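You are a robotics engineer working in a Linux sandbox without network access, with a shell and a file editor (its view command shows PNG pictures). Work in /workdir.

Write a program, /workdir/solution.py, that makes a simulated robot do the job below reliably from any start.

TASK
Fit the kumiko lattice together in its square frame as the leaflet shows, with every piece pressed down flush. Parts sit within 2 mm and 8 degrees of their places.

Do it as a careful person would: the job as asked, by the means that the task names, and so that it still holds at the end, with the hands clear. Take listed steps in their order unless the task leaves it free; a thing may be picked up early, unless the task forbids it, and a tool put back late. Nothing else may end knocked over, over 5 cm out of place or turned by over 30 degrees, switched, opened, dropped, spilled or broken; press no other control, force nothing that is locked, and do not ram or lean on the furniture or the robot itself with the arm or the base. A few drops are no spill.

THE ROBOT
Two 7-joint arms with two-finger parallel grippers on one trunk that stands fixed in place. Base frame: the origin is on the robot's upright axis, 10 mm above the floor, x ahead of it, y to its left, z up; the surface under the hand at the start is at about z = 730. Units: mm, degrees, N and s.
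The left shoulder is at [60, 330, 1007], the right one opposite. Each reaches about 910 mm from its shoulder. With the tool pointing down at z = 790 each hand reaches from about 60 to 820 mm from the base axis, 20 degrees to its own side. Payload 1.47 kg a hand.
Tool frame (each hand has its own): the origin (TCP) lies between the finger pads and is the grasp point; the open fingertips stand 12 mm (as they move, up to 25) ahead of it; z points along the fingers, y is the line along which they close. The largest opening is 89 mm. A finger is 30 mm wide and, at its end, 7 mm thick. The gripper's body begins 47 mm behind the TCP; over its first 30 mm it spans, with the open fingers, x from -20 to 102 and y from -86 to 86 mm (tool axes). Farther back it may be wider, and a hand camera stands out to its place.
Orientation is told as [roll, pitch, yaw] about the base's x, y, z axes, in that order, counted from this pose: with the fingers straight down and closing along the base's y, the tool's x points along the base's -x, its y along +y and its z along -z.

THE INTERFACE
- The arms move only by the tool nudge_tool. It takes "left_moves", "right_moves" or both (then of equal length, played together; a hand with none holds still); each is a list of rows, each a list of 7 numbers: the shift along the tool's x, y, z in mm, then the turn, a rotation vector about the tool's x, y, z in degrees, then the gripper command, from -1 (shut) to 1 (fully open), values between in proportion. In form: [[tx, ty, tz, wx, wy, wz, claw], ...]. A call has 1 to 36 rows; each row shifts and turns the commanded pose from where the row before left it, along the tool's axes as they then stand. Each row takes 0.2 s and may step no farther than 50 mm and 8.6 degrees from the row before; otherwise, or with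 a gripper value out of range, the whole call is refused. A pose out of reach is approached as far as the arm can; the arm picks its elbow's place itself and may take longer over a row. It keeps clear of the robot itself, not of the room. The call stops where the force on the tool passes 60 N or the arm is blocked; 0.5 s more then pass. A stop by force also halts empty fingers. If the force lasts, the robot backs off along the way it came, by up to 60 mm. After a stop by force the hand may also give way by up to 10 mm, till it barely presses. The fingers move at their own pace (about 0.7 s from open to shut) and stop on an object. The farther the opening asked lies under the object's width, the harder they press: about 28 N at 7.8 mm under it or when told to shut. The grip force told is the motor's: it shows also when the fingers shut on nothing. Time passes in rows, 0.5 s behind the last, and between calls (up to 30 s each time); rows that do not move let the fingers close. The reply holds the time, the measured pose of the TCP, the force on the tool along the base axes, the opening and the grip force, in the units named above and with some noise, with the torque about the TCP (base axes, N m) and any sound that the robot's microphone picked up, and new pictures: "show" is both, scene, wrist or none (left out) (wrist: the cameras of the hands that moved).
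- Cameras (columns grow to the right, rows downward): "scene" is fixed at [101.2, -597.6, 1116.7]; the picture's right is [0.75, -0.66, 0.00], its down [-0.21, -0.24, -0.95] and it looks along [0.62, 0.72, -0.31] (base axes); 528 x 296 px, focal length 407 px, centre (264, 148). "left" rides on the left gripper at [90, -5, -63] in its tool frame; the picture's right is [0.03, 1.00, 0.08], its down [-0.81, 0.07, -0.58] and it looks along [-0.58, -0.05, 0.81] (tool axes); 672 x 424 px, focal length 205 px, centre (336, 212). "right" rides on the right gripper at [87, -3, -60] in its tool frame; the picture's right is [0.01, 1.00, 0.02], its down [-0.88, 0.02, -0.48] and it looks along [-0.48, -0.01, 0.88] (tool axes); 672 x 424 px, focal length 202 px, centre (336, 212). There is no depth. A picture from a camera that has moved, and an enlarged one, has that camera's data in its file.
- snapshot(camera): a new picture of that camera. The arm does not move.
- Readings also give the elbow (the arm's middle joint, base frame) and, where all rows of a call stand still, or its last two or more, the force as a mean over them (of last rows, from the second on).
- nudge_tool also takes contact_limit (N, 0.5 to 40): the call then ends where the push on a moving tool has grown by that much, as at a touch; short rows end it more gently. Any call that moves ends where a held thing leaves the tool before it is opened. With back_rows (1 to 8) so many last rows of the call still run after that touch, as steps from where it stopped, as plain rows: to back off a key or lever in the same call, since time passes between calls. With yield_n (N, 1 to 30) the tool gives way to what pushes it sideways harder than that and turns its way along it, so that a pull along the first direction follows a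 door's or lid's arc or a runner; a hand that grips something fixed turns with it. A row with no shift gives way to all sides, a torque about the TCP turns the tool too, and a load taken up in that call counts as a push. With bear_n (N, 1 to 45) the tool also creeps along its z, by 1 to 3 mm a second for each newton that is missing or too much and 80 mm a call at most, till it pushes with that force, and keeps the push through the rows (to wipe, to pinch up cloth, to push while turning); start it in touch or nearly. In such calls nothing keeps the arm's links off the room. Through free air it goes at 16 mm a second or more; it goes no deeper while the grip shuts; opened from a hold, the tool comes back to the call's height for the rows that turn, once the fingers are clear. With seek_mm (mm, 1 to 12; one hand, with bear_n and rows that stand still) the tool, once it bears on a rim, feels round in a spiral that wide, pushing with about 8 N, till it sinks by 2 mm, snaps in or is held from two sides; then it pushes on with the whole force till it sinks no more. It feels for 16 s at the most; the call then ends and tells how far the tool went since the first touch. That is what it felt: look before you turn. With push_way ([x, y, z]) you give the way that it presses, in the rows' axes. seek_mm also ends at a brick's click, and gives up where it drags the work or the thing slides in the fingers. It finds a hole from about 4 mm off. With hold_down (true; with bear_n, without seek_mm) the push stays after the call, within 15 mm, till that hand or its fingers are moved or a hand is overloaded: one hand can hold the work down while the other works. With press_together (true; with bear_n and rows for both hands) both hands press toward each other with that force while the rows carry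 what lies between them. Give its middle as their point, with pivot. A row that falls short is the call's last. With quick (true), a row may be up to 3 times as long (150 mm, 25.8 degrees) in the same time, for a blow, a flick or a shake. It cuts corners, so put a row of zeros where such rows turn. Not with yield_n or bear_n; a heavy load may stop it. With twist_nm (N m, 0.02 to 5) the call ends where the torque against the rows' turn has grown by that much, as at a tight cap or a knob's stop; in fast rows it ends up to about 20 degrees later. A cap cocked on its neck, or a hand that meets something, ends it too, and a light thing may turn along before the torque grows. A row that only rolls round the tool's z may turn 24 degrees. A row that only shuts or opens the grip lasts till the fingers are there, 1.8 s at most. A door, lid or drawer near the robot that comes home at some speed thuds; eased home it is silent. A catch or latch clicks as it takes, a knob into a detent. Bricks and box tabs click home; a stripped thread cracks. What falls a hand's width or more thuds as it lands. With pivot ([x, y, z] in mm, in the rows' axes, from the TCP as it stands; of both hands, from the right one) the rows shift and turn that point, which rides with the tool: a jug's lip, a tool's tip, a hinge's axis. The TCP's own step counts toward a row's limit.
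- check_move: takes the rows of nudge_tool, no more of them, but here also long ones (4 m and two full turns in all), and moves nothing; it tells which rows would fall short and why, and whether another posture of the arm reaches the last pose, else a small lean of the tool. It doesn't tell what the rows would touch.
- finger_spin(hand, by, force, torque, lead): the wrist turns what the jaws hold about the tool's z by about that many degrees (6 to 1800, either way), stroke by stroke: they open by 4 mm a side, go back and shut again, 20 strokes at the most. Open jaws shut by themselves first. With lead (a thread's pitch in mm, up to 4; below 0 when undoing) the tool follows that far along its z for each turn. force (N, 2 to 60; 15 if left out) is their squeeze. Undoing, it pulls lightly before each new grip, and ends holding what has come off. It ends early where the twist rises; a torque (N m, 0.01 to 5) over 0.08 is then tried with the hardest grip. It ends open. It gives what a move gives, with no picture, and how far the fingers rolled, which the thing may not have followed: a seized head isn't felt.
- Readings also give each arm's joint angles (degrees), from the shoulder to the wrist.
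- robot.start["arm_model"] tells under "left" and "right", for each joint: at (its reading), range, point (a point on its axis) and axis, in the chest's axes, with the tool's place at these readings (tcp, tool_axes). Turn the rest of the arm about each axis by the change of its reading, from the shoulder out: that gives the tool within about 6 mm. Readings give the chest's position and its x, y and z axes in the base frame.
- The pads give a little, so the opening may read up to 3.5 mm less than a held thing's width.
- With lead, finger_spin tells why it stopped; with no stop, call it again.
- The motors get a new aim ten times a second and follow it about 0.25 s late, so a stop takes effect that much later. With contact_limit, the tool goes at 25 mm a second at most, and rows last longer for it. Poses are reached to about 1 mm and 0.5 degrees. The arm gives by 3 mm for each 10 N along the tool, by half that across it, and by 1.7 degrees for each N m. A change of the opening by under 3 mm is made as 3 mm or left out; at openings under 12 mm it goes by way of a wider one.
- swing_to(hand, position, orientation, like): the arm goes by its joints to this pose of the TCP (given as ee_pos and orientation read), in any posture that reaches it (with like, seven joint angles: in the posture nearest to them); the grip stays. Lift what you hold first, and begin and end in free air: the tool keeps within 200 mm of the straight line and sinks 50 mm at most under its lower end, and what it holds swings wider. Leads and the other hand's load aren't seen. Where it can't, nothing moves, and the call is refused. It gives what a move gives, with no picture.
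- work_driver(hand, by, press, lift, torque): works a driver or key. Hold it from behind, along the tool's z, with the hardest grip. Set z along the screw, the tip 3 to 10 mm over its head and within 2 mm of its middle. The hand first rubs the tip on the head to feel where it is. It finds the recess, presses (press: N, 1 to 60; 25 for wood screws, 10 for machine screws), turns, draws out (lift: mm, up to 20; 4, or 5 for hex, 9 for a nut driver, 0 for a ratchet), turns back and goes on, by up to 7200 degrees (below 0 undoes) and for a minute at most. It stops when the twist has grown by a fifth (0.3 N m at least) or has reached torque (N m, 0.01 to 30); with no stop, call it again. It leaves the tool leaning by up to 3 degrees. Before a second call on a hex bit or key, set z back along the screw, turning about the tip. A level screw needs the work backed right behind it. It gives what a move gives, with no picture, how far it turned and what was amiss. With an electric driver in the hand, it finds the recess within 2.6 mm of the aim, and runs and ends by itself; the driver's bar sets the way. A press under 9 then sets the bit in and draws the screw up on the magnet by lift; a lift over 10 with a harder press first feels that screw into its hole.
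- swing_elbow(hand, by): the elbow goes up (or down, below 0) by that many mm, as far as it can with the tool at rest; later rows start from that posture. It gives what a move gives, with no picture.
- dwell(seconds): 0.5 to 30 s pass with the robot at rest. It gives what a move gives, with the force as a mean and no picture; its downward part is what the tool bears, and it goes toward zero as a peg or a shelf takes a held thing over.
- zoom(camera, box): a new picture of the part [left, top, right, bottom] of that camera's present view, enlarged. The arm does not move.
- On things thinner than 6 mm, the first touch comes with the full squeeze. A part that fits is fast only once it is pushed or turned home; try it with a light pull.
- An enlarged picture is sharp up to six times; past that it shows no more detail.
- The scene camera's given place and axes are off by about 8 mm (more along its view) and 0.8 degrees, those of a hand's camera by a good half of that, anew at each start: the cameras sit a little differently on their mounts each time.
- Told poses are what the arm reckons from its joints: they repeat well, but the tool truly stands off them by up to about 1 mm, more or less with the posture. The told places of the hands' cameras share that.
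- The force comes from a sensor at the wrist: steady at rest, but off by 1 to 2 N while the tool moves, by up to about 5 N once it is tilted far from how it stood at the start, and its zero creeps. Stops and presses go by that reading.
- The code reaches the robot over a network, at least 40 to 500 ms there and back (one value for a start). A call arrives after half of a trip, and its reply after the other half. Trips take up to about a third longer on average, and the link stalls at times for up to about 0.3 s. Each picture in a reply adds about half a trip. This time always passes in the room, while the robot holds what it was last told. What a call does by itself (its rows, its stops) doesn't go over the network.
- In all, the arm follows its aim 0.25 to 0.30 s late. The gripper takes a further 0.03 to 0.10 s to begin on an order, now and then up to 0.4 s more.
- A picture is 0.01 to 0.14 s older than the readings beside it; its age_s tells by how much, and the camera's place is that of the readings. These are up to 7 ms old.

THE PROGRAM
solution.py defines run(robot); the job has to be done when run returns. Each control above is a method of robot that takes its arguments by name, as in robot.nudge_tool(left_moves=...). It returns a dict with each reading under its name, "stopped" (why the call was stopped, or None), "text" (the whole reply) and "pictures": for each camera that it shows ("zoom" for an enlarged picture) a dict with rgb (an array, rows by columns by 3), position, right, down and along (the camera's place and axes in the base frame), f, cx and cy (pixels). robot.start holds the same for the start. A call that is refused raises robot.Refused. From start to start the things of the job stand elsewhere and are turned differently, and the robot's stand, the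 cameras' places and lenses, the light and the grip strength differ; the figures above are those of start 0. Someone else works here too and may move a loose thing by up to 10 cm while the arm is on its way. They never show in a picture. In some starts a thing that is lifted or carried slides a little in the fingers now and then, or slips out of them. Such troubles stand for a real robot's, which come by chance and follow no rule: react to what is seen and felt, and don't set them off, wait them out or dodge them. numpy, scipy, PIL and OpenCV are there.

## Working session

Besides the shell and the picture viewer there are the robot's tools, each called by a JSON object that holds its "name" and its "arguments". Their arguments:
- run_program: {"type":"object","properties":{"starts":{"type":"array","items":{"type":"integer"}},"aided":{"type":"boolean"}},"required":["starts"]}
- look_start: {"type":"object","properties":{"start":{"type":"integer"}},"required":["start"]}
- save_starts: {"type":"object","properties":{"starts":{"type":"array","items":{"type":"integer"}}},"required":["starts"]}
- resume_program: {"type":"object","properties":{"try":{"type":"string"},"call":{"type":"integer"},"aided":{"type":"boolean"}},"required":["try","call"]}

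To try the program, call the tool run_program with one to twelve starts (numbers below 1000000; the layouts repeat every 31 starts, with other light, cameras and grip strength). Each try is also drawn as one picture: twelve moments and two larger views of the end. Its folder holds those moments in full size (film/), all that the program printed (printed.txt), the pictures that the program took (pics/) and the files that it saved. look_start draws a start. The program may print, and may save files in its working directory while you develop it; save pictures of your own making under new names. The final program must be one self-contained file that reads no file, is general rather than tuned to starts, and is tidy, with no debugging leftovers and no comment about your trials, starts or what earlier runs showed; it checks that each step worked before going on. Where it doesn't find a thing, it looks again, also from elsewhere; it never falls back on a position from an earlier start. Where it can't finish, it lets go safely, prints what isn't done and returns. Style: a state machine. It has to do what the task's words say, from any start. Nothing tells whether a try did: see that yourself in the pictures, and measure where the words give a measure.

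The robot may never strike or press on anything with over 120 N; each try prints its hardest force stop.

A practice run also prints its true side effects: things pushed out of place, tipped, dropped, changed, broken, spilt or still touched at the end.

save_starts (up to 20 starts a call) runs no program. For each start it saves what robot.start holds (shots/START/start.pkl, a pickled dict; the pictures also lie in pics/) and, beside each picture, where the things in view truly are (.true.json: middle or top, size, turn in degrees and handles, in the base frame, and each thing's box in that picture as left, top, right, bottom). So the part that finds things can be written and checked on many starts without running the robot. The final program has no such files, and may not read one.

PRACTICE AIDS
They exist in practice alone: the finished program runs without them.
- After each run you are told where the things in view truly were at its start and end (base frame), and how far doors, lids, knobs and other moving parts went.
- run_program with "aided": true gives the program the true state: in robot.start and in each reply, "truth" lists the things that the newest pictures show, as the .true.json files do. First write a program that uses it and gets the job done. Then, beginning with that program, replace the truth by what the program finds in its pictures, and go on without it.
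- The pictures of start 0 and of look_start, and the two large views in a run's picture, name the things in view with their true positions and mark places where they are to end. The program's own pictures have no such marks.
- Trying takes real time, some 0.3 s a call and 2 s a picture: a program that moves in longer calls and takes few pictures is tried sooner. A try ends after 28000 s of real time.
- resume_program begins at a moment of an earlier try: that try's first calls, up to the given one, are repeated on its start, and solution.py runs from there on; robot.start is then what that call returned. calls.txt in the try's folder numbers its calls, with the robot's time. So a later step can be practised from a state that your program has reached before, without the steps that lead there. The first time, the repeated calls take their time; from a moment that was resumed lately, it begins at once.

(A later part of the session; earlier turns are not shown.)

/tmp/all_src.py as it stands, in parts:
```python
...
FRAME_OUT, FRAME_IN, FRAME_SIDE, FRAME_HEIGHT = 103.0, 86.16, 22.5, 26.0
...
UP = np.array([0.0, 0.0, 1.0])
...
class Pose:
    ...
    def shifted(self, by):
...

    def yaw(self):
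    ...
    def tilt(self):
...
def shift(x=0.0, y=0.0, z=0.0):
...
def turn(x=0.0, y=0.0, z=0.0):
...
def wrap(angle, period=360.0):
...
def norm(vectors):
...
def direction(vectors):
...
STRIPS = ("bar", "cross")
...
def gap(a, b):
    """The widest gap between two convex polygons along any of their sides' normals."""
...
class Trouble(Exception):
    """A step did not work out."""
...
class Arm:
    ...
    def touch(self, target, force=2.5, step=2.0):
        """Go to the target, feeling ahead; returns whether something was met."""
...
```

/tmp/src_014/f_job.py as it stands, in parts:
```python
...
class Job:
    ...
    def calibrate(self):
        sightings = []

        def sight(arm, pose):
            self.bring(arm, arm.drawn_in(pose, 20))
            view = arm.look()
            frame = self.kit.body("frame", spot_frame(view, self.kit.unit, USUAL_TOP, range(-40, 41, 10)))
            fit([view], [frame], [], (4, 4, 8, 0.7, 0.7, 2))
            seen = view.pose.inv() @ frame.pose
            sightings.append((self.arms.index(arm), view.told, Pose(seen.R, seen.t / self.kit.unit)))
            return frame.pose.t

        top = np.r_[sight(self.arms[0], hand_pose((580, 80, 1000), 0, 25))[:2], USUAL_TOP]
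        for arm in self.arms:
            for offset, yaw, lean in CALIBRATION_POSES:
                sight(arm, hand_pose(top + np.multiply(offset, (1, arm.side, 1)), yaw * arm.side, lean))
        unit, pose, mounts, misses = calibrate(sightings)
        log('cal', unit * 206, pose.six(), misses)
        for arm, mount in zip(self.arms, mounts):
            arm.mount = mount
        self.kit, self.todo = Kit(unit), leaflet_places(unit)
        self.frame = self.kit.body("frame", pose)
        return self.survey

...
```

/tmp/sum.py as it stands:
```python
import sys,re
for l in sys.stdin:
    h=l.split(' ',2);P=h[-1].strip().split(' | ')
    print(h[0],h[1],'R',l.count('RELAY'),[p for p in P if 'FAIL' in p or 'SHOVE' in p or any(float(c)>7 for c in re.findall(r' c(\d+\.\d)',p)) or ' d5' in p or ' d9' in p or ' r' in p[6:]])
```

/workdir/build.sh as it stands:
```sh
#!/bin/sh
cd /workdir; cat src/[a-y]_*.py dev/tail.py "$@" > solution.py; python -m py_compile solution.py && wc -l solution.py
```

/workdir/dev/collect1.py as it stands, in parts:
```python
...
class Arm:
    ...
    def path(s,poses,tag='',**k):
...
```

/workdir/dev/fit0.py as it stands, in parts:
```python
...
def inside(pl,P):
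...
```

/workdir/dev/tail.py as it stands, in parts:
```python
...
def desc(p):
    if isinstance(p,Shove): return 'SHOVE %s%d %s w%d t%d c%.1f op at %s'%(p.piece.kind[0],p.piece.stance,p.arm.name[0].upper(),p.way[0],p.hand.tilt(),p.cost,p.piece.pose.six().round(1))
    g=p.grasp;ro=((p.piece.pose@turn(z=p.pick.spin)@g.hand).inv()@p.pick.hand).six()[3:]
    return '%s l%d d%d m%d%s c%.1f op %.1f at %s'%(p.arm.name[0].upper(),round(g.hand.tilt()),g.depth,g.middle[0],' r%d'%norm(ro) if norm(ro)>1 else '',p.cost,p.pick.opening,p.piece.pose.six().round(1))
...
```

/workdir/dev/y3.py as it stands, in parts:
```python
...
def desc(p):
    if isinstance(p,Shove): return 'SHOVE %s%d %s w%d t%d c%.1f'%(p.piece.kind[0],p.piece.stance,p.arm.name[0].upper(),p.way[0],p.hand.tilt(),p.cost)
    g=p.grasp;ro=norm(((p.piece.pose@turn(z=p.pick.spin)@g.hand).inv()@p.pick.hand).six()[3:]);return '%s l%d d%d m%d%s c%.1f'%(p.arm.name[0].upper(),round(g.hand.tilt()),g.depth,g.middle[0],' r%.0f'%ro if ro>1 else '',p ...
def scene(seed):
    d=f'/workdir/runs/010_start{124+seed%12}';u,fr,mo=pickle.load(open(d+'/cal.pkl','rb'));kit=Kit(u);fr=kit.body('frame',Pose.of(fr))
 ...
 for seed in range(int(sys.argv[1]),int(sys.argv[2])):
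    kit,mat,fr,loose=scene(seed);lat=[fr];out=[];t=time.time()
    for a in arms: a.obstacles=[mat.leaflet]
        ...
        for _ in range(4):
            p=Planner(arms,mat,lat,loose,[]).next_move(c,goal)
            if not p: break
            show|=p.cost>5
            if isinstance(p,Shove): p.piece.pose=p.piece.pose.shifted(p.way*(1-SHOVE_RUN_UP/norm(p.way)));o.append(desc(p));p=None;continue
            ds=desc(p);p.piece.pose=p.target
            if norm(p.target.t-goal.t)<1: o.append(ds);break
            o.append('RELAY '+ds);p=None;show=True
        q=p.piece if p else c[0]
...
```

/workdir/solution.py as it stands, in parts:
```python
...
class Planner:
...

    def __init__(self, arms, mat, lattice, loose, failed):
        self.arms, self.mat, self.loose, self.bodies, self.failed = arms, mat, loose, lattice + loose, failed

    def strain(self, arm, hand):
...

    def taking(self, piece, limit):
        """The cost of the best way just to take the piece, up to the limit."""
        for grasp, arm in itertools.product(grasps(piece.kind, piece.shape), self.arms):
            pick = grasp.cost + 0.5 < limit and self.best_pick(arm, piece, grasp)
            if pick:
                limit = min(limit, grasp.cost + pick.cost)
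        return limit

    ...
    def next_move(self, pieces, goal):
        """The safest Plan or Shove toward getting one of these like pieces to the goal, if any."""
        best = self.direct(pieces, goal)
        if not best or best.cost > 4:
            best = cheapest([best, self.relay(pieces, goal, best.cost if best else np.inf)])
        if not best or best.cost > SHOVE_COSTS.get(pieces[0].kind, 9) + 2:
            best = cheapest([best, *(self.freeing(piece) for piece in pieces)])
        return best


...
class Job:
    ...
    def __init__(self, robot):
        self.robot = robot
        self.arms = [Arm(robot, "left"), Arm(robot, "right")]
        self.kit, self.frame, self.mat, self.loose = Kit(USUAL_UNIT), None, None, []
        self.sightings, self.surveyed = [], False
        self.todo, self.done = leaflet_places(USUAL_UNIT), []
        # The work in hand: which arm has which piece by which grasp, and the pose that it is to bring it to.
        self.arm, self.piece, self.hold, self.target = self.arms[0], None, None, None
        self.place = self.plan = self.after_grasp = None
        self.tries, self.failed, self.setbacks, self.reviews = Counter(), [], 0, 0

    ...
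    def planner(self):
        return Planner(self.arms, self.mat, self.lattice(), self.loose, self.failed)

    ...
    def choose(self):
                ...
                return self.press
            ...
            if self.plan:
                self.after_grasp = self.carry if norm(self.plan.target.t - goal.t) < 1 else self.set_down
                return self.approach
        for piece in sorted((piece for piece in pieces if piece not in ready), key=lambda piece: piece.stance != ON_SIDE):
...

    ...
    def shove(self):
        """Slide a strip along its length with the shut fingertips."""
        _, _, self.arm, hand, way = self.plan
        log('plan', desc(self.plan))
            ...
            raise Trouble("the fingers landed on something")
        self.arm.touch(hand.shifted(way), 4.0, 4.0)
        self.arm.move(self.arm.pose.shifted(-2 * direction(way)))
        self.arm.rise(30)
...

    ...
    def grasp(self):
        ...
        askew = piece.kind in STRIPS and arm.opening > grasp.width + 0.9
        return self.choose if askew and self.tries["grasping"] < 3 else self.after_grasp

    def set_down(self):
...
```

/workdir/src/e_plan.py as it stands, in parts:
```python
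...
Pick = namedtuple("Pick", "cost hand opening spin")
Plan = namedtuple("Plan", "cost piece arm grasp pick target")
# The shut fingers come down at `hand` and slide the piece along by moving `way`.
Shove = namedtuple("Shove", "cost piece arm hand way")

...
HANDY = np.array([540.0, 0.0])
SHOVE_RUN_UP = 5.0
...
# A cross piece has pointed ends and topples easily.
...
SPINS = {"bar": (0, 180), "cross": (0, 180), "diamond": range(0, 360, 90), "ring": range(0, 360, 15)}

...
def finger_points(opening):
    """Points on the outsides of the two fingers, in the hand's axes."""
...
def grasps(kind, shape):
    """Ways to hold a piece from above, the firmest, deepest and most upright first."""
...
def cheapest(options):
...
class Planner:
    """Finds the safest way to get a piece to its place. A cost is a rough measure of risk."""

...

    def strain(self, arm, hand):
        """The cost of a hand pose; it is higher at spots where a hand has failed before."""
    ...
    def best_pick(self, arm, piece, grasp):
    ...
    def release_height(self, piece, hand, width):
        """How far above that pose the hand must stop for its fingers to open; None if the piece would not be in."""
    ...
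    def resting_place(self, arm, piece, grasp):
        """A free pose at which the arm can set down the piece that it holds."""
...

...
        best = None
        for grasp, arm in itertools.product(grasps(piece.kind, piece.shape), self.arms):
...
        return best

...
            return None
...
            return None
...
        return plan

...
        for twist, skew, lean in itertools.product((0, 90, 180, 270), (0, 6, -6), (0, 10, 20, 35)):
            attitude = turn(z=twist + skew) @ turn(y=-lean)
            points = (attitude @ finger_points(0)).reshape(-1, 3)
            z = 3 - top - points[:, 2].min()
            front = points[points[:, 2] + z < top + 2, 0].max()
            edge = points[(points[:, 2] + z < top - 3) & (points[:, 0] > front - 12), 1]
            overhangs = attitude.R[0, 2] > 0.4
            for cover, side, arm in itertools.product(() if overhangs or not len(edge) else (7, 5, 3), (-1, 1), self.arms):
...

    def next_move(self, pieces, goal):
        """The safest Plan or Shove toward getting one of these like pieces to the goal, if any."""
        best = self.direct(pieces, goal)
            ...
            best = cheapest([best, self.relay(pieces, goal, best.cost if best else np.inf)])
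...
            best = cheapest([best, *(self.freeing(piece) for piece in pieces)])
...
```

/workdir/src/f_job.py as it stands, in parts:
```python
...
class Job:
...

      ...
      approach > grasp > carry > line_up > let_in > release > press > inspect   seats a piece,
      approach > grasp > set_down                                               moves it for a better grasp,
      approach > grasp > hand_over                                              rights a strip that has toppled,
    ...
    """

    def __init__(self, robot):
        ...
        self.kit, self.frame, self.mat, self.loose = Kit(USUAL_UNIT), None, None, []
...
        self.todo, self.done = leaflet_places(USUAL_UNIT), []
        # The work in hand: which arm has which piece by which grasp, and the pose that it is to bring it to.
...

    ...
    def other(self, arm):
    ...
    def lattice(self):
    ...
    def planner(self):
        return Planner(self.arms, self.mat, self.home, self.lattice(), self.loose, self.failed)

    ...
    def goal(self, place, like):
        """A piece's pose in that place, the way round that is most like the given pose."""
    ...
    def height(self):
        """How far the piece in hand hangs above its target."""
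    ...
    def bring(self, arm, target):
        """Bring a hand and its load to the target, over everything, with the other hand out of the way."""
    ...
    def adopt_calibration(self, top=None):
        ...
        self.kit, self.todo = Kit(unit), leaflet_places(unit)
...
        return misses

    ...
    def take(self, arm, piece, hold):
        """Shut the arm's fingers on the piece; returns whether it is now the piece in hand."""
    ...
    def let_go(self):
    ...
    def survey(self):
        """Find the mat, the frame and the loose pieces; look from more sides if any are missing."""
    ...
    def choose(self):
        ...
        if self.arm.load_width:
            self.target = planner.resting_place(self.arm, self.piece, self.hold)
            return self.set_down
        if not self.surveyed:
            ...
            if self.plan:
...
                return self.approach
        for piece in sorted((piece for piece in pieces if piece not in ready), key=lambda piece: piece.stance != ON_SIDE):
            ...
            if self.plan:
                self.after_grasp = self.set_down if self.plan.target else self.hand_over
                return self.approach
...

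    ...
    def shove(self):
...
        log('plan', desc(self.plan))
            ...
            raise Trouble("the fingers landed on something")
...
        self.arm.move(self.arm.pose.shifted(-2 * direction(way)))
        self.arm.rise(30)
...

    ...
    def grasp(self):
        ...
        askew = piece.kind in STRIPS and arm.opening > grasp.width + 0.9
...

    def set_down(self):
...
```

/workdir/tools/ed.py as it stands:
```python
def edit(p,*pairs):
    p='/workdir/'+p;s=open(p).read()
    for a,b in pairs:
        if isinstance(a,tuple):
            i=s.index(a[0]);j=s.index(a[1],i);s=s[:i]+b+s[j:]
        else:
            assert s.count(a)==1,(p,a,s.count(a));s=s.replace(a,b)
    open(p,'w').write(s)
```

```bash
cd /workdir && python - <<'E'
import sys;sys.path.insert(0,'tools')
from ed import edit
edit('src/e_plan.py',
('''# A cross piece has pointed ends and topples easily.
SHOVE_COSTS = {"bar": 3.0, "cross": 14.0}
''','''# A cross piece has pointed ends and topples easily.
SHOVE_COSTS = {"frame": 4.0, "bar": 3.0, "cross": 14.0}
# How far the frame may be slid from where it stood at first.
FRAME_LEEWAY = 30.0
'''),
('''    def __init__(self, arms, mat, lattice, loose, failed):
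        self.arms, self.mat, self.loose, self.bodies, self.failed = arms, mat, loose, lattice + loose, failed
''','''    def __init__(self, arms, mat, home, lattice, loose, failed):
        self.arms, self.mat, self.home, self.failed = arms, mat, home, failed
        self.lattice, self.loose, self.bodies = lattice, loose, lattice + loose
'''),
(('    def taking(self, piece, limit):','    def next_move'),'''    def taking(self, piece, limit, care=1.0):
        """The best plan, under the limit, just to take the piece. `care` is how much a firm grasp matters."""
        best = None
        for grasp, arm in itertools.product(grasps(piece.kind, piece.shape), self.arms):
            pick = care * grasp.cost + 0.5 < limit and self.best_pick(arm, piece, grasp)
            if pick and care * grasp.cost + pick.cost < limit:
                limit = care * grasp.cost + pick.cost
                best = Plan(limit, piece, arm, grasp, pick, None)
        return best

    def taking_after(self, body, way, piece, limit):
        """The like, once the body has slid that way; None if it has no room for that."""
        group = self.lattice if body.kind == "frame" else [body]
        homes, outline = [member.pose for member in group], body.outline()
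        swept = cv2.convexHull(np.r_[outline, outline + way[:2]].astype(np.float32))[:, 0]
        beyond = self.mat.beyond(body.pose @ body.shape.vertices + way)
        level = beyond.mean() < -12 if self.mat.beyond(body.pose.t) < 0 else beyond.min() > 3
        others = [other.outline() for other in self.bodies if other not in group]
        if not level or any(gap(swept, other) < min(4, gap(outline, other) - 1) for other in others):
            return None
        if body.kind == "frame" and norm(body.pose.t + way - self.home) > FRAME_LEEWAY:
            return None
        for member in group:
            member.pose = member.pose.shifted(way)
        plan = self.taking(piece, limit)
        for member, home in zip(group, homes):
            member.pose = home
        return plan

    def shove(self, body, lane, distance):
        """The best way to slide the body that far along the x of `lane`: a strip by its end, the frame from inside."""
        best, (length, _, top), way = None, body.shape.high, lane.R[:, 0] * (distance + SHOVE_RUN_UP)
        face = length * FRAME_IN / FRAME_OUT if body.kind == "frame" else -length
        for twist, skew, lean in itertools.product((0, 90, 180, 270), (0, 6, -6), (0, 10, 20, 35)):
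            attitude = turn(z=twist + skew) @ turn(y=-lean)
            points = (attitude @ finger_points(0)).reshape(-1, 3)
            z = 3 - top - points[:, 2].min()
            front = points[points[:, 2] + z < top + 2, 0].max()
            edge = points[(points[:, 2] + z < top - 3) & (points[:, 0] > front - 12), 1]
            overhangs = attitude.R[0, 2] > 0.4
            for cover, side, arm in itertools.product(() if overhangs or not len(edge) else (7, 5, 3), (-1, 1), self.arms):
                hand = lane @ shift(face - SHOVE_RUN_UP - front, side * (cover - (side * edge).max()), z) @ attitude
                cost = self.strain(arm, hand) + self.strain(arm, hand.shifted(way)) + (lean + abs(skew)) / 30 + (7 - cover) / 5
                if cost < (best.cost if best else np.inf):
                    room = min(self.room(hand.shifted(way * share), 0, body).min() for share in np.linspace(0, 1, 4))
                    best = cheapest([best, room > 1.8 and Shove(cost + 3 / room, body, arm, hand, way)])
        return best and best._replace(cost=best.cost + SHOVE_COSTS[body.kind])

    def nudge(self, pinch, way):
        """The plan that moves a strip a little that way, for which a slight hold will do."""
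        target = (pinch.piece.pose @ turn(z=pinch.pick.spin)).shifted(way)
        hand = target @ pinch.grasp.hand
        cost = 1 + pinch.cost / 2 + self.strain(pinch.arm, hand)
        return cost < np.inf and self.release_height(pinch.piece, hand, pinch.grasp.width) == 0 and pinch._replace(cost=cost, target=target)

    def freeing(self, piece):
        """The best small move, of the piece or of what is beside it, after which the piece is easier to take."""
        now = self.taking(piece, 7.0)
        options, limit = [], now.cost - 2 if now else 5.0
        for body in [self.lattice[0], *self.loose] if limit > 2 else []:
            if body.kind not in SHOVE_COSTS or body.pose.tilt() > 4 or gap(body.outline(), piece.outline()) > 20:
                continue
            pinch = body.kind in STRIPS and self.taking(body, 16.0, care=0.6)
            for spin, distance in itertools.product((0, 90, 180, 270), (14, 22, 35, 50, 70, 90)):
                lane = shift(*body.pose.t) @ turn(z=body.pose.yaw() + spin)
                after = self.taking_after(body, lane.R[:, 0] * distance, piece, limit)
                if after:
                    move = cheapest([(body.kind == "frame" or spin in (0, 180)) and self.shove(body, lane, distance),
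                                     pinch and distance < SHORT_WAY and self.nudge(pinch, lane.R[:, 0] * distance)])
                    options.append(move and move._replace(cost=move.cost + after.cost + distance / 100))
        return cheapest(options)

'''),
('''        if not best or best.cost > SHOVE_COSTS.get(pieces[0].kind, 9) + 2:''','''        if not best or best.cost > 5.5:'''),
('''SHOVE_RUN_UP = 5.0
''','''SHOVE_RUN_UP = 5.0
# A piece that is moved less far than this stays just over the mat.
SHORT_WAY = 55.0
'''))
edit('src/f_job.py',
('Planner(self.arms, self.mat, self.lattice()','Planner(self.arms, self.mat, self.home, self.lattice()'),
('''        self.sightings, self.surveyed = [], False
''','''        self.sightings, self.home, self.surveyed = [], None, False
'''),
('''        self.frame = self.kit.body("frame", pose)
        return misses''','''        self.frame, self.home = self.kit.body("frame", pose), pose.t
        return misses'''),
('''        self.arm.touch(hand.shifted(way), 4.0, 4.0)
''','''        self.arm.touch(hand.shifted(way), 20.0 if body is self.frame else 6.0, 3.0)
        body.pose = body.pose.shifted(direction(way) * ((self.arm.pose.t - hand.t) @ direction(way) - SHOVE_RUN_UP))
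'''),
('''        """Slide a strip along its length with the shut fingertips."""
        _, _, self.arm, hand, way = self.plan''','''        """Slide a strip or the frame along with the shut fingertips."""
        _, body, self.arm, hand, way = self.plan'''),
('''                self.after_grasp = self.carry if norm(self.plan.target.t - goal.t) < 1 else self.set_down
''','''                short = norm(self.plan.target.t - self.plan.piece.pose.t) < SHORT_WAY and abs(wrap(self.plan.target.yaw() - self.plan.pick.hand.yaw())) < 20
                self.after_grasp = self.carry if norm(self.plan.target.t - goal.t) < 1 else self.nudge if short else self.set_down
'''),
('''        return self.choose if askew and self.tries["grasping"] < 3 else self.after_grasp
''','''        return self.choose if askew and self.after_grasp == self.carry and self.tries["grasping"] < 3 else self.after_grasp
'''))
E
grep -n "def set_down" -A12 src/f_job.py
```

```text
308:    def set_down(self):
309-        """Lay the piece in hand on a free spot."""
310-        hand = self.target @ self.hold.hand
311-        self.bring(self.arm, hand.shifted(UP * 26))
312-        self.arm.touch(hand.shifted(UP * 12), step=4.0)
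313-        if not self.arm.touch(hand.shifted(-UP * 12)) or self.height() > 11:
314-            raise Trouble("the piece did not come to rest")
315-        self.let_go()
316-        self.loose.append(self.piece)
317-        return self.choose
318-
319-    def hand_over(self):
320-        """Roll a strip by a quarter turn, by passing it between hands that stand at right angles."""
```

```bash
cd /workdir && python - <<'E'
import sys;sys.path.insert(0,'tools')
from ed import edit
edit('src/e_plan.py',
('''# A piece that is moved less far than this stays just over the mat.
SHORT_WAY = 55.0
''',''),
('''Plan = namedtuple("Plan", "cost piece arm grasp pick target")
''','''Plan = namedtuple("Plan", "cost piece arm grasp pick target")
Nudge = namedtuple("Nudge", Plan._fields)
'''),
('''        return cost < np.inf and self.release_height(pinch.piece, hand, pinch.grasp.width) == 0 and pinch._replace(cost=cost, target=target)
''','''        if cost < np.inf and self.release_height(pinch.piece, hand, pinch.grasp.width) == 0:
            return Nudge(*pinch._replace(cost=cost, target=target))
        return None
'''),
('distance < SHORT_WAY','distance <= 50'),
('"""The safest Plan or Shove toward','"""The safest Plan, Nudge or Shove toward'))
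edit('src/f_job.py',
(('                short = norm(','                return self.approach'),'''                aside = self.nudge if isinstance(self.plan, Nudge) else self.relay
                self.after_grasp = self.carry if norm(self.plan.target.t - goal.t) < 1 else aside
'''),
('''            self.target = planner.resting_place(self.arm, self.piece, self.hold)
            return self.set_down''','''            self.target = planner.resting_place(self.arm, self.piece, self.hold)
            return self.relay'''),
('self.set_down if self.plan.target else self.hand_over','self.relay if self.plan.target else self.hand_over'),
(('    def set_down(self):','        self.let_go()\n        self.loose.append'),'''    def nudge(self):
        """Draw the piece in hand a little aside, just over the mat."""
        self.arm.move((self.target @ self.hold.hand).shifted(UP * 8), step=4.0)
        return self.set_down

    def relay(self):
        """Carry the piece in hand to a free spot."""
        hand = self.target @ self.hold.hand
        self.bring(self.arm, hand.shifted(UP * 26))
        self.arm.touch(hand.shifted(UP * 12), step=4.0)
        return self.set_down

    def set_down(self):
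        if not self.arm.touch((self.target @ self.hold.hand).shifted(-UP * 12)) or self.height() > 11:
            raise Trouble("the piece did not come to rest")
'''),
(('      approach > grasp > set_down ','    """\n\n    def __init__'),'''      approach > grasp > nudge or relay > set_down                              moves it for a better grasp,
      approach > grasp > hand_over                                              rights a strip that has toppled,
      shove > survey                                                            frees one that is hemmed in.
    Trouble in any state leads to recover, and from there by set_down to a new survey.
'''))
edit('dev/y3.py',('Planner(arms,mat,lat,loose,[])','Planner(arms,mat,home,lat,loose,[])'),('lat=[fr];','lat=[fr];home=fr.pose.t;'),
("if isinstance(p,Shove): p.piece.pose=p.piece.pose.shifted(p.way*(1-SHOVE_RUN_UP/norm(p.way)));o.append(desc(p));p=None;continue",
"""if isinstance(p,Shove):
                for b in lat if p.piece is fr else [p.piece]: b.pose=b.pose.shifted(p.way*(1-SHOVE_RUN_UP/norm(p.way)))
                goal=fr.pose@place.pose;o.append(desc(p));p=None;continue"""),
("ds=desc(p);p.piece.pose=p.target","ds=desc(p);w=(p.target.t-p.piece.pose.t)[:2].round();p.piece.pose=p.target"),
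("o.append('RELAY '+ds)","o.append(('NUDGE %s '%w if isinstance(p,Nudge) else 'RELAY ')+ds)"),
("w%d t%d c%.1f'%(p.piece.kind[0],p.piece.stance,p.arm.name[0].upper(),p.way[0]","w%s t%d c%.1f'%(p.piece.kind[0],p.piece.stance,p.arm.name[0].upper(),p.way[:2].round()"))
edit('dev/tail.py',("w%d t%d c%.1f op at %s'%(p.piece.kind[0],p.piece.stance,p.arm.name[0].upper(),p.way[0]","w%s t%d c%.1f op at %s'%(p.piece.kind[0],p.piece.stance,p.arm.name[0].upper(),p.way[:2].round()"))
E
sed -i "s/'SHOVE' in p/'SHOVE' in p or 'NUDGE' in p/" /tmp/sum.py; cp /tmp/sum.py tools/sum.py; ./build.sh; cd dev; (python y3.py 0 18 > /tmp/a.txt 2>&1 & sleep 2; python y3.py 18 36 > /tmp/b.txt 2>&1; wait); cat /tmp/a.txt /tmp/b.txt | python ../tools/sum.py
```

```text
1719 solution.py
0 9s R 2 []
1 7s R 0 []
2 5s R 0 []
3 24s R 1 ['nlb: NUDGE [-6. 35.] L l0 d14 m-87 c4.8 > L l0 d14 m0 c1.3', 'nrlcp: R l22 d14 m0 r10 c5.3']
4 13s R 0 []
5 10s R 2 ['r: L l29 d11 m0 c7.2']
6 6s R 0 []
7 27s R 1 ['nlb: NUDGE [-2. 14.] L l0 d5 m0 r18 c7.7 > L l0 d16 m0 c1.3']
8 9s R 0 []
9 11s R 0 []
10 48s R 1 ['nlb: SHOVE b180 L w[54. -8.] t0 c6.0 > L l0 d16 m-78 c2.8', 'nrucp: SHOVE f0 L w[ 3. 27.] t10 c7.1 > R l10 d16 m12 c3.4']
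11 10s R 2 []
12 28s R 3 ['nlb: NUDGE [ 1. 22.] L l8 d5 m-97 r26 c8.7 > L l0 d16 m0 c1.3']
13 10s R 1 []
14 12s R 0 ['nlb: L l0 d11 m0 r10 c5.4', 'nllcp: R l0 d11 m0 r10 c5.5']
15 9s R 1 ['nrlcp: R l22 d14 m0 r10 c5.3']
16 34s R 1 ['llb: NUDGE [  2. -22.] R l36 d16 m-98 c5.1 > L l0 d16 m0 c1.4']
17 9s R 0 []
18 11s R 1 []
19 12s R 1 []
20 9s R 1 []
21 33s R 0 ['nrlcp: NUDGE [ -6. -34.] R l15 d16 m31 c5.4 > R l0 d16 m0 c1.3', 'nrucp: SHOVE f0 L w[-1. 27.] t0 c6.2 > R l10 d16 m12 c3.2']
22 41s R 1 ['nlb: NUDGE [ 2. 14.] L l8 d16 m-102 c4.5 > L l8 d16 m-67 c2.6', 'nllcp: NUDGE [  1. -22.] R l36 d16 m-27 c4.1 > R l0 d16 m0 c1.4']
23 34s R 3 ['nlb: NUDGE [ -0. -22.] L l0 d15 m-93 c4.7 > L l0 d15 m0 c1.3', 'nlucp: NUDGE [  5. -21.] R l8 d15 m-31 c4.3 > R l15 d15 m-3 c3.3']
24 24s R 1 ['nlb: NUDGE [ 2. 35.] L l0 d16 m-102 c4.1 > L l0 d16 m0 c1.2']
25 10s R 0 []
26 7s R 0 []
27 48s R 1 ['flb: SHOVE b0 L w[55.  5.] t0 c6.2 > L l0 d14 m-68 c2.2', 'nrlcp: R l22 d14 m0 r10 c5.3']
28 8s R 0 []
29 9s R 1 []
30 26s R 0 ['nlb: SHOVE f0 R w[ -0. -27.] t0 c5.9 > L l0 d16 m0 c1.4']
31 10s R 4 []
32 7s R 0 []
33 7s R 0 []
34 10s R 0 []
35 21s R 4 ['nlucp: NUDGE [ 21. -28.] R l0 d15 m-30 c3.8 > R l15 d15 m-3 c3.3']
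```

{"name": "run_program", "arguments": {"starts": [220,224,227]}}

```text
start 220: the program ran to its end; ended at 995 s after 518 calls; force stops 0; side effects: none; picture: runs/018_start220/film.png
truly, at the start (base frame, mm): lattice frame middle [641.0, -27.0, 770.0], turned -90.0 degrees; long bar middle [697.0, 123.0, 765.0], turned 9.0 degrees; long bar middle [686.0, 180.0, 765.0], turned 5.0 degrees; long bar middle [666.0, 193.0, 765.0], turned -171.0 degrees; long bar middle [673.0, 254.0, 765.0], turned -172.0 degrees; cross piece middle [756.0, -162.0, 765.0], turned 16.0 degrees; cross piece middle [772.0, -208.0, 765.0], turned 60.0 degrees; cross piece middle [842.0, -370.0, 764.0], turned -71.0 degrees; cross piece middle [752.0, -397.0, 757.0], turned -171.0 degrees; cross piece middle [646.0, -175.0, 765.0], turned -164.0 degrees; cross piece middle [665.0, -206.0, 765.0], turned -166.0 degrees; cross piece middle [641.0, -261.0, 765.0], turned -158.0 degrees; cross piece middle [641.0, -291.0, 765.0], turned -169.0 degrees; green diamond middle [425.0, 308.0, 757.0], turned 166.0 degrees; green diamond middle [607.0, 319.0, 765.0], turned -15.0 degrees; green diamond middle [738.0, -323.0, 765.0], turned -149.0 degrees
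truly, at the end (base frame, mm): lattice frame middle [641.0, -27.0, 770.0], turned -90.0 degrees; long bar middle [673.0, -26.0, 775.0], turned -90.0 degrees; long bar middle [610.0, -26.0, 775.0], turned -90.0 degrees; long bar middle [641.0, 5.0, 775.0], turned -180.0 degrees; long bar middle [641.0, -57.0, 775.0], turned -180.0 degrees; cross piece middle [578.0, 35.0, 775.0], turned -44.0 degrees; cross piece middle [704.0, -88.0, 775.0], turned -44.0 degrees; cross piece middle [579.0, -89.0, 775.0], turned 45.0 degrees; cross piece middle [703.0, 36.0, 775.0], turned -135.0 degrees; cross piece middle [704.0, -88.0, 775.0], turned -135.0 degrees; cross piece middle [703.0, 36.0, 775.0], turned -44.0 degrees; cross piece middle [578.0, 36.0, 775.0], turned -135.0 degrees; cross piece middle [579.0, -89.0, 775.0], turned 136.0 degrees; green diamond middle [641.0, 36.0, 775.0], turned -89.0 degrees; green diamond middle [579.0, -27.0, 775.0], turned 90.0 degrees; green diamond middle [704.0, -26.0, 775.0], turned -90.0 degrees
Setback in finish: stopped in row 13 (left hand): the arm was blocked (forearm on something outside); the commanded pose is now the measured one
The lattice is complete.

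start 224: the program ran to its end; ended at 1164 s after 583 calls; force stops 0; side effects: none; picture: runs/018_start224/film.png
truly, at the start (base frame, mm): lattice frame middle [683.0, 107.0, 760.0], turned -82.0 degrees; long bar middle [655.0, 246.0, 754.0], turned 8.0 degrees; long bar middle [668.0, 295.0, 754.0], turned 7.0 degrees; long bar middle [661.0, 322.0, 754.0], turned 4.0 degrees; long bar middle [644.0, 353.0, 754.0], turned 6.0 degrees; cross piece middle [759.0, -34.0, 754.0], turned 18.0 degrees; cross piece middle [744.0, -85.0, 754.0], turned 22.0 degrees; cross piece middle [743.0, -116.0, 754.0], turned 32.0 degrees; cross piece middle [767.0, -185.0, 754.0], turned 31.0 degrees; cross piece middle [607.0, -53.0, 754.0], turned -177.0 degrees; cross piece middle [645.0, -89.0, 754.0], turned -3.0 degrees; cross piece middle [630.0, -132.0, 754.0], turned 9.0 degrees; cross piece middle [653.0, -159.0, 754.0], turned -165.0 degrees; green diamond middle [492.0, 151.0, 752.0], turned 78.0 degrees; green diamond middle [659.0, -212.0, 754.0], turned 12.0 degrees; green diamond middle [678.0, 422.0, 754.0], turned -81.0 degrees
truly, at the end (base frame, mm): lattice frame middle [683.0, 107.0, 760.0], turned -82.0 degrees; long bar middle [648.0, 102.0, 766.0], turned -82.0 degrees; long bar middle [719.0, 112.0, 766.0], turned -82.0 degrees; long bar middle [678.0, 143.0, 766.0], turned 8.0 degrees; long bar middle [689.0, 72.0, 766.0], turned 8.0 degrees; cross piece middle [765.0, 46.0, 766.0], turned -37.0 degrees; cross piece middle [622.0, 26.0, 766.0], turned 53.0 degrees; cross piece middle [602.0, 168.0, 766.0], turned 143.0 degrees; cross piece middle [745.0, 188.0, 766.0], turned 53.0 degrees; cross piece middle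 [603.0, 168.0, 766.0], turned -127.0 degrees; cross piece middle [745.0, 188.0, 766.0], turned -37.0 degrees; cross piece middle [764.0, 46.0, 766.0], turned 53.0 degrees; cross piece middle [622.0, 26.0, 766.0], turned -37.0 degrees; green diamond middle [612.0, 97.0, 766.0], turned 98.0 degrees; green diamond middle [693.0, 36.0, 766.0], turned 98.0 degrees; green diamond middle [755.0, 117.0, 766.0], turned -82.0 degrees
Setback in press: a piece is out of reach for pressing
Setback in carry: the piece slipped out of the fingers
The lattice is complete.

start 227: the program ran to its end; ended at 1122 s after 560 calls; force stops 0; side effects: none; picture: runs/018_start227/film.png
truly, at the start (base frame, mm): lattice frame middle [715.0, -76.0, 754.0], turned -97.0 degrees; long bar middle [741.0, 73.0, 748.0], turned -7.0 degrees; long bar middle [750.0, 123.0, 748.0], turned -5.0 degrees; long bar middle [757.0, 139.0, 748.0], turned 172.0 degrees; long bar middle [746.0, 204.0, 748.0], turned 179.0 degrees; cross piece middle [759.0, -240.0, 748.0], turned -14.0 degrees; cross piece middle [735.0, -282.0, 748.0], turned -9.0 degrees; cross piece middle [718.0, -304.0, 748.0], turned -15.0 degrees; cross piece middle [749.0, -397.0, 748.0], turned -33.0 degrees; cross piece middle [658.0, -204.0, 748.0], turned 179.0 degrees; cross piece middle [624.0, -271.0, 748.0], turned 165.0 degrees; cross piece middle [606.0, -291.0, 748.0], turned 162.0 degrees; cross piece middle [617.0, -359.0, 748.0], turned -173.0 degrees; green diamond middle [447.0, -16.0, 740.0], turned -162.0 degrees; green diamond middle [713.0, 307.0, 745.0], turned -145.0 degrees; green diamond middle [774.0, 253.0, 748.0], turned -37.0 degrees
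truly, at the end (base frame, mm): lattice frame middle [715.0, -59.0, 754.0], turned -98.0 degrees; long bar middle [751.0, -64.0, 760.0], turned 82.0 degrees; long bar middle [679.0, -54.0, 760.0], turned -98.0 degrees; long bar middle [709.0, -94.0, 760.0], turned 172.0 degrees; long bar middle [720.0, -23.0, 760.0], turned 172.0 degrees; cross piece middle [774.0, -141.0, 760.0], turned -54.0 degrees; cross piece middle [655.0, 22.0, 760.0], turned -54.0 degrees; cross piece middle [634.0, -120.0, 760.0], turned 37.0 degrees; cross piece middle [796.0, 1.0, 760.0], turned 36.0 degrees; cross piece middle [634.0, -120.0, 760.0], turned 126.0 degrees; cross piece middle [774.0, -141.0, 760.0], turned -142.0 degrees; cross piece middle [655.0, 22.0, 760.0], turned -143.0 degrees; cross piece middle [796.0, 1.0, 760.0], turned -54.0 degrees; green diamond middle [786.0, -70.0, 760.0], turned -99.0 degrees; green diamond middle [643.0, -48.0, 760.0], turned -98.0 degrees; green diamond middle [725.0, 12.0, 760.0], turned -98.0 degrees
The lattice is complete.
```

View /workdir/runs/018_start227/film.png

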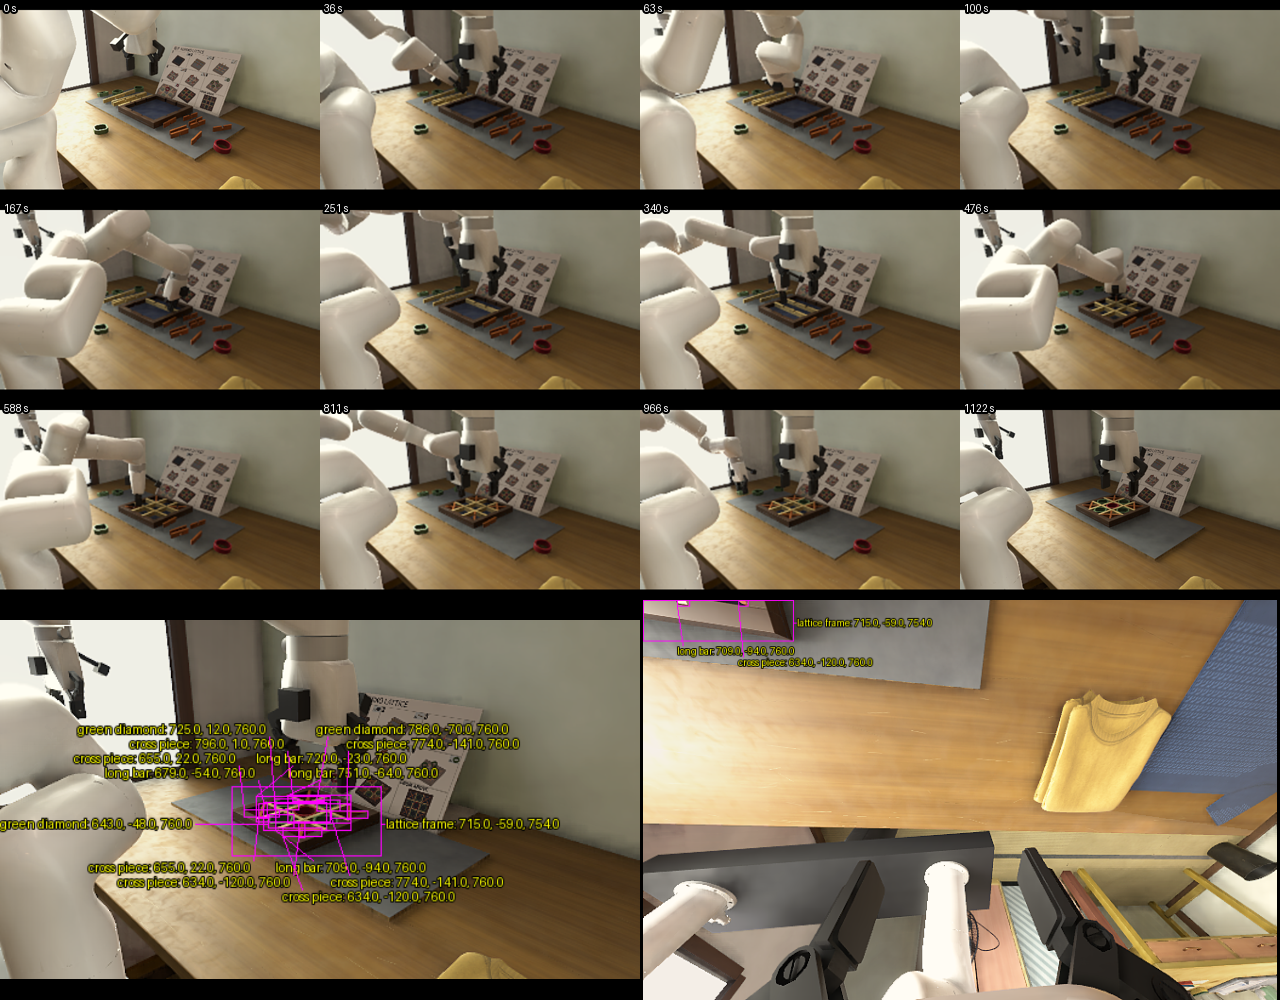

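```bash
cd /workdir && cat tools/lg.sh; python tools/ev.py 018; python tools/sm.py runs/018_start224; tail -8 runs/018_start220/log.txt | cut -c1-260; grep -n "TROUBLE" runs/018_start224/log.txt
```

```text
#!/bin/sh
# lg.sh run from to : compact log
awk -v a=$2 -v b=$3 '{n=substr($1,2)+0; if(n>=a&&n<=b)print}' /workdir/runs/$1/log.txt | sed "s/ q \[[^]]*\]//; s/ M \[[^]]*\]//; s/'contact_limit': //; s/, / /g; s/  */ /g; s/ (left hand)//; s/ (right hand)//; s/ nudge//" | cut -c1-170
220 [518] 995s F13 v0.57 p-1.0..0.2 i0.66/1.4 found17 set_down@84 slid-5@128 slid-3@156 set_down@296 rev0.92 {518 TROUBLE stopped in row 13 (left hand): the arm was blocked (forearm on something} => The lattice is complete.
224 [583] 1164s F12 v0.43 p-0.7..0.2 i0.64/1.8 found17 set_down@86 {198 TROUBLE a piece is out of reach for pressing} found13 set_down@271 {283 TROUBLE the piece slipped out of the fingers} found11 slid4@374 rev0.97 => The lattice is complete.
227 [560] 1122s F13 v0.39 p-0.7..0.7 i0.65/1.4 found17 shove@79 found16 set_down@315 shove@389 found6 rev0.78 => The lattice is complete.
== runs/018_start224
[515] STATE review ring
[516]   . l nudge 27  t 991.6 [580.6, -25.5, 925.0] [0.2, 19.8, 179.9] F [0.1, 0.2, -0.3] M [-0.04, -0.04, -0.03] op 88.8 g 0.1 q [71, 27, -39, 100, 7, 42, 33]  
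[517]     fit fit_lattice frame 18 moved [ 0.12 -0.23  0.02 -0.12  0.02 -0.01] sup 0.71
[517] NOTE review [0.92 0.96 0.96 0.97]
[517] STATE finish ring
[518]   . l nudge 16  t 995.1 [438.4, 274.1, 997.6] [-0.2, 4.8, 179.4] F [-0.2, 0.3, -0.1] M [-0.05, -0.07, -0.01] op 88.8 g 0.1 q [62, -32, -45, 133, -26, 68, 30] S 13 (left hand): the arm was blocked (forearm on something outside);  
[518] TROUBLE stopped in row 13 (left hand): the arm was blocked (forearm on something outside); the commanded pose is now the measured one
[518] END real 1271
313:[198] TROUBLE a piece is out of reach for pressing
441:[283] TROUBLE the piece slipped out of the fingersTraceback (most recent call last):
  File "/workdir/tools/sm.py", line 6, in <module>
    for l in open(f'/workdir/runs/{d}/log.txt'):
             ~~~~^^^^^^^^^^^^^^^^^^^^^^^^^^^^^^
FileNotFoundError: [Errno 2] No such file or directory: '/workdir/runs/runs/018_start224/log.txt'
```

```bash
cd /workdir && python tools/sm.py 018_start224 | cut -c1-200; tools/lg.sh 018_start224 192 199; tools/lg.sh 018_start224 274 306 | grep -v "fit fit_l"; python - <<'E'
import pickle
s=pickle.load(open('/workdir/shots/1/start.pkl','rb'))
print(s['arm_model']['left'])
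E
```

```text
== 018_start224
 <gauge@23> p0.1 <survey@30> {48 found 17 [('c', 180, 0.62), ('c', 180, 0.59), ('c', 180, 0.58)] [('b',}
[48] flb L l0 d16 m-79 c2.5 v0.80 |h0.2,-0.5,-0.1 s1 p-0.2 p-0.2 i0.5/0.81
[78] nlb L l0 d5 m0 r17 c7.6 v0.66 <nudge@85> <set_down@86>
[89] nlb L l0 d16 m0 c1.3 v0.81 |h-0.3,-0.2,-0.1 s17 w0 p-0.0 p-0.2 i0.4/0.81
[120] llb L l0 d16 m0 c1.7 v0.89 |h-0.6,-0.0,-0.5 s1 p-0.3 p-0.5 i-0.1/0.90
[148] rlb L l0 d16 m-8 c1.3 v0.86 |h0.2,0.2,-0.2 s0 p-0.5 p-0.4 i0.8/0.90
[176] fllcp R l43 d16 m-7 c4.0 v0.73 |h-0.2,-0.7,0.0 s0 p-0.6 {198 TROUBLE a piece is out of reach for pressing} <recover@198>
[202] <survey@202> {220 found 13 [('c', 180, 0.59), ('c', 180, 0.59), ('c', 0, 0.58)] [('c', 1}
[220] p-0.2 p-0.3 i1.8/0.64
[233] frlcp L l29 d16 m-1 c4.1 v0.68 |h-0.4,0.6,0.1 s-0 p-0.7 p-0.6 i0.7/0.79
[261] nllcp R l0 d16 m-24 c3.4 v0.66 <relay@269> <set_down@271>
[274] nllcp L l0 d16 m0 c1.1 v0.43 {283 TROUBLE the piece slipped out of the fingers} <recover@283>
[287] <survey@287> {305 found 11 [('c', 180, 0.57), ('c', 0, 0.57), ('c', 0, 0.56)] [('c', 180}
[305] nllcp L l0 d16 m0 c1.1 v0.58 |h1.2,1.0,-0.1 s0 p-0.5 p-0.5 i0.3/0.78
[333] nrlcp R l8 d16 m-2 c1.8 v0.64 |h0.4,0.9,-0.2 s1 p-0.2 p0.1 i0.5/0.77
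[362] flucp L l15 d16 m-11 c3.5 v0.76 |h1.7,4.0,-0.3 s17 w14 p-0.3 i0.1/0.85
[387] frucp R l22 d16 m-12 c4.0 v0.72 |h-0.1,1.3,-0.1 s13 p-0.1 i1.5/0.74
[411] nlucp L l15 d16 m22 c4.1 v0.64 |h0.4,-0.3,0.2 s13 p-0.3 i0.2/0.87
[435] nrucp R l0 d13 m27 c4.3 v0.65 |h0.2,0.3,0.1 s14 p0.2 i0.9/0.81
[459] fd L l22 d16 m2 c3.4 v0.63 |h1.0,-0.7,-0.4 s17 w8 p-0.2 i0.1/0.88
[484] nd L l0 d13 m0 c3.0 v0.67 |h0.7,0.1,0.1 s14 p-0.5 i0.0/0.83
[507] ld L l22 d16 m2 c3.5 v0.62 |h-0.9,-0.1,-0.2 s16 w10 p-0.3 i-0.4/0.89
[531] rd R l22 d16 m2 c3.4 v0.69 |h0.2,0.1,-0.1 s17 w10 p-0.2 i-0.1/0.85
[556] r L l0 d13 m0 c4.2 v0.55 |h-0.6,1.0,0.2 s15 p-0.2 i-0.7/0.67
[580] <review@580> {582 NOTE review [0.97 0.98 0.98 0.98]} <finish@582> {583 END real 1365}
[192] . r 4 t 408.8 [737.5 178.2 809.4] [0.1 43.1 -127.3] F [-0.3 0.7 -0.1] op 11.9 g 0.1 
[192] STATE press far left lower cross piece
[193] . r 2 t 410.0 [737.4 178.3 809.2] [0.1 43.1 -127.3] F [-0.2 0.6 0.0] op 0.0 g 17.6 
[194] . r 7 t 412.1 [728.2 167.4 825.3] [0.1 36.1 -127.4] F [0.2 0.3 0.4] op 0.0 g 17.7 
[195] . r 10 {2.5} t 415.0 [729.7 167.8 804.3] [0.0 36.1 -127.4] F [0.1 0.6 0.6] op 0.0 g 15.9 S 10: TOUCH; 
[196] . r 6 {'bear_n': 10.0 'push_way': [-0.5891963573533421 8.828717794383392e-17 0.8079898838980306]} t 416.9 [729.3 168.3 804.1] [-0.2 36.3 -127.6] F [-5.1 -2.1 10.1] 
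[196] RES press -0.6
[197] . r 3 t 418.2 [728.3 167.9 808.5] [-0.2 36.2 -127.6] F [-0.2 0.3 0.0] op 0.0 g 17.5 
[198] . r 2 t 419.4 [730.1 168.3 819.7] [-0.2 36.3 -127.6] F [0.0 0.6 0.2] op 0.0 g 17.6 
[198] TROUBLE a piece is out of reach for pressing
[198] STATE recover far left lower cross piece
[199] . r 10 {8.0} t 422.1 [730.4 168.5 849.7] [-0.2 36.3 -127.6] F [0.2 0.3 0.0] op 0.0 g 17.2 
[274] . r 4 t 576.7 [480.0 -33.9 784.7] [-0.3 0.2 -84.3] F [0.1 0.3 -0.2] op 12.9 g 0.0 
[274] STATE choose near left lower cross piece
[274] STATE approach near left lower cross piece
[274] plan L l0 d16 m0 c1.1 op 16.3 at [477.4 -8.1 745.1 0. 0. 96. ]
[275] . r 20 t 581.4 [400.7 -359.3 1001.6] [0.5 0.1 -179.6] F [0.0 0.6 0.1] op 12.9 g 0.0 
[276] . l 18 t 586.2 [477.4 -8.5 797.3] [0.0 -0.1 96.0] F [0.0 0.3 0.3] op 16.8 g 0.2 
[277] fit refit cross 1 moved [ 1.65 0.4 0.22 -0.03 -0.04 0.56] sup 0.46
[277] fit refit cross 1 moved [ 1.11 -0.01 0.92 -2.24 -0.14 -0.11] sup 0.56
[277] RES seen 0.43
[277] STATE grasp near left lower cross piece
[278] . l 2 t 587.7 [477.1 -6.0 794.4] [0.0 -0.1 96.6] F [-0.1 0.4 -0.1] op 16.8 g 0.0 
[279] . l 3 {3.0} t 589.0 [477.3 -7.1 781.7] [0.0 -0.1 96.5] F [0.0 0.0 -0.6] op 16.8 g 0.1 
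[280] . l 10 {3.0} t 591.6 [477.0 -6.3 762.8] [0.0 -0.1 96.6] F [0.2 0.0 0.0] op 16.8 g 0.0 
[281] . l 2 t 592.9 [477.1 -6.4 763.2] [0.0 -0.1 96.6] F [0.1 0.0 0.1] op 7.7 g 22.1 
[282] . l 4 t 594.4 [476.8 -6.2 771.2] [0.0 -0.1 96.6] F [0.1 0.4 -0.5] op 7.7 g 22.1 
[282] STATE carry near left lower cross piece
[283] . l 14 t 596.3 [531.8 70.5 821.0] [0.2 0.3 116.8] F [0.0 0.0 -0.2] op 0.0 g 17.8 S 7: the held thing left the tool; 
[283] TROUBLE the piece slipped out of the fingers
[283] STATE recover near left lower cross piece
[284] . l 10 {8.0} t 599.0 [532.0 70.6 851.2] [0.1 0.3 116.8] F [-0.1 0.3 -0.1] op 0.0 g 18.1 
[285] . l 3 t 600.3 [531.9 101.1 950.9] [0.1 0.4 116.8] F [0.0 0.4 -0.4] op 0.0 g 18.0 
[286] . r swing 0 t 603.4 [480.1 -289.5 1000.1] [-0.1 0.2 -179.9] F [-0.2 0.2 0.4] op 12.9 g 0.0 
[287] . l swing 0 t 605.2 [479.9 290.1 999.6] [-0.1 0.1 -179.8] F [0.2 0.1 -0.8] op 0.0 g 17.4 
[287] STATE choose near left lower cross piece
[287] STATE survey near left lower cross piece
[288] . l 8 t 607.5 [400.1 360.3 1000.1] [0.1 -0.2 179.9] F [0.2 -0.5 0.1] op 0.0 g 17.4 
[289] . r 12 t 611.1 [526.2 -2.7 985.7] [0.2 19.5 -179.9] F [-0.2 0.7 0.1] op 88.9 g 0.1 
[291] . r 9 t 613.8 [704.7 -3.5 987.7] [0.0 20.2 -179.9] F [0.0 0.6 -0.1] op 88.9 g 0.0 
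[293] . r 10 t 616.7 [704.3 -212.7 986.7] [0.0 20.2 -179.9] F [-0.2 0.3 0.2] op 88.9 g 0.2 
[295] . r 9 t 619.6 [525.6 -211.6 986.5] [-0.2 19.9 179.5] F [0.4 0.4 0.2] op 88.9 g 0.1 
[297] . r 10 t 622.5 [399.9 -359.7 1000.8] [0.1 0.0 -179.9] F [0.1 0.4 0.1] op 88.9 g 0.0 
[298] . l 10 t 625.7 [524.7 216.5 986.8] [-0.1 20.2 180.0] F [0.3 0.2 -0.1] op 88.9 g 0.3 
[300] . l 10 t 628.6 [706.0 217.7 986.2] [0.3 19.9 -179.8] F [0.1 0.3 -0.1] op 88.9 g 0.1 
[302] . l 10 t 631.5 [706.3 426.7 987.2] [-0.3 20.0 179.7] F [0.3 0.3 0.1] op 88.9 g 0.1 
[304] . l 10 t 634.3 [524.8 427.4 986.4] [0.1 20.0 179.9] F [0.3 0.3 0.0] op 88.9 g 0.0 
[305] found 11 [('c' 180 0.57) ('c' 0 0.57) ('c' 0 0.56)] [('c' 180 0.12) ('c' 180 0.11)]
[305] STATE choose near left lower cross piece
[305] STATE approach near left lower cross piece
[305] plan L l0 d16 m0 c1.1 op 16.3 at [497.3 24.8 745.3 -0. 0. -74.9]
[306] . l 17 t 654.5 [497.8 24.8 797.8] [0.1 -0.1 105.3] F [0.4 0.3 0.0] op 16.4 g 0.1 
{'at': [72.66, -24.38, -41.26, 116.85, -15.95, 82.26, -143.72], 'range': [[-175.0, 175.0], [-116.0, 118.0], [-175.0, 175.0], [-3.0, 181.0], [-175.0, 175.0], [-95.0, 178.0], [-175.0, 175.0]], 'point': [[60.0, 330.0, 0.0], [60.0, 330.0, 0.0], [23.9, 445.4, 266.9], [67.7, 421.5, 283.2], [362.1, 232.1, 310.9], [362.1, 232.1, 310.9], [423.4, 187.2, 213.9]], 'axis': [[0.0, 0.0, -1.0], [0.9545, 0.2981, 0.0], [0.123, -0.394, -0.9108], [0.5386, 0.7974, -0.2722], [-0.7992, 0.5857, 0.1346], [0.5911, 0.8066, 0.0001], [-0.0001, 0.0, 1.0]], 'slides': [False, False, False, False, False, False, False], 'tcp': [423.5, 187.2, 64.1], 'tool_axes': [[-1.0, -0.0008, -0.0001], [-0.0008, 1.0, 0.0], [0.0001, 0.0, -1.0]]}
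```

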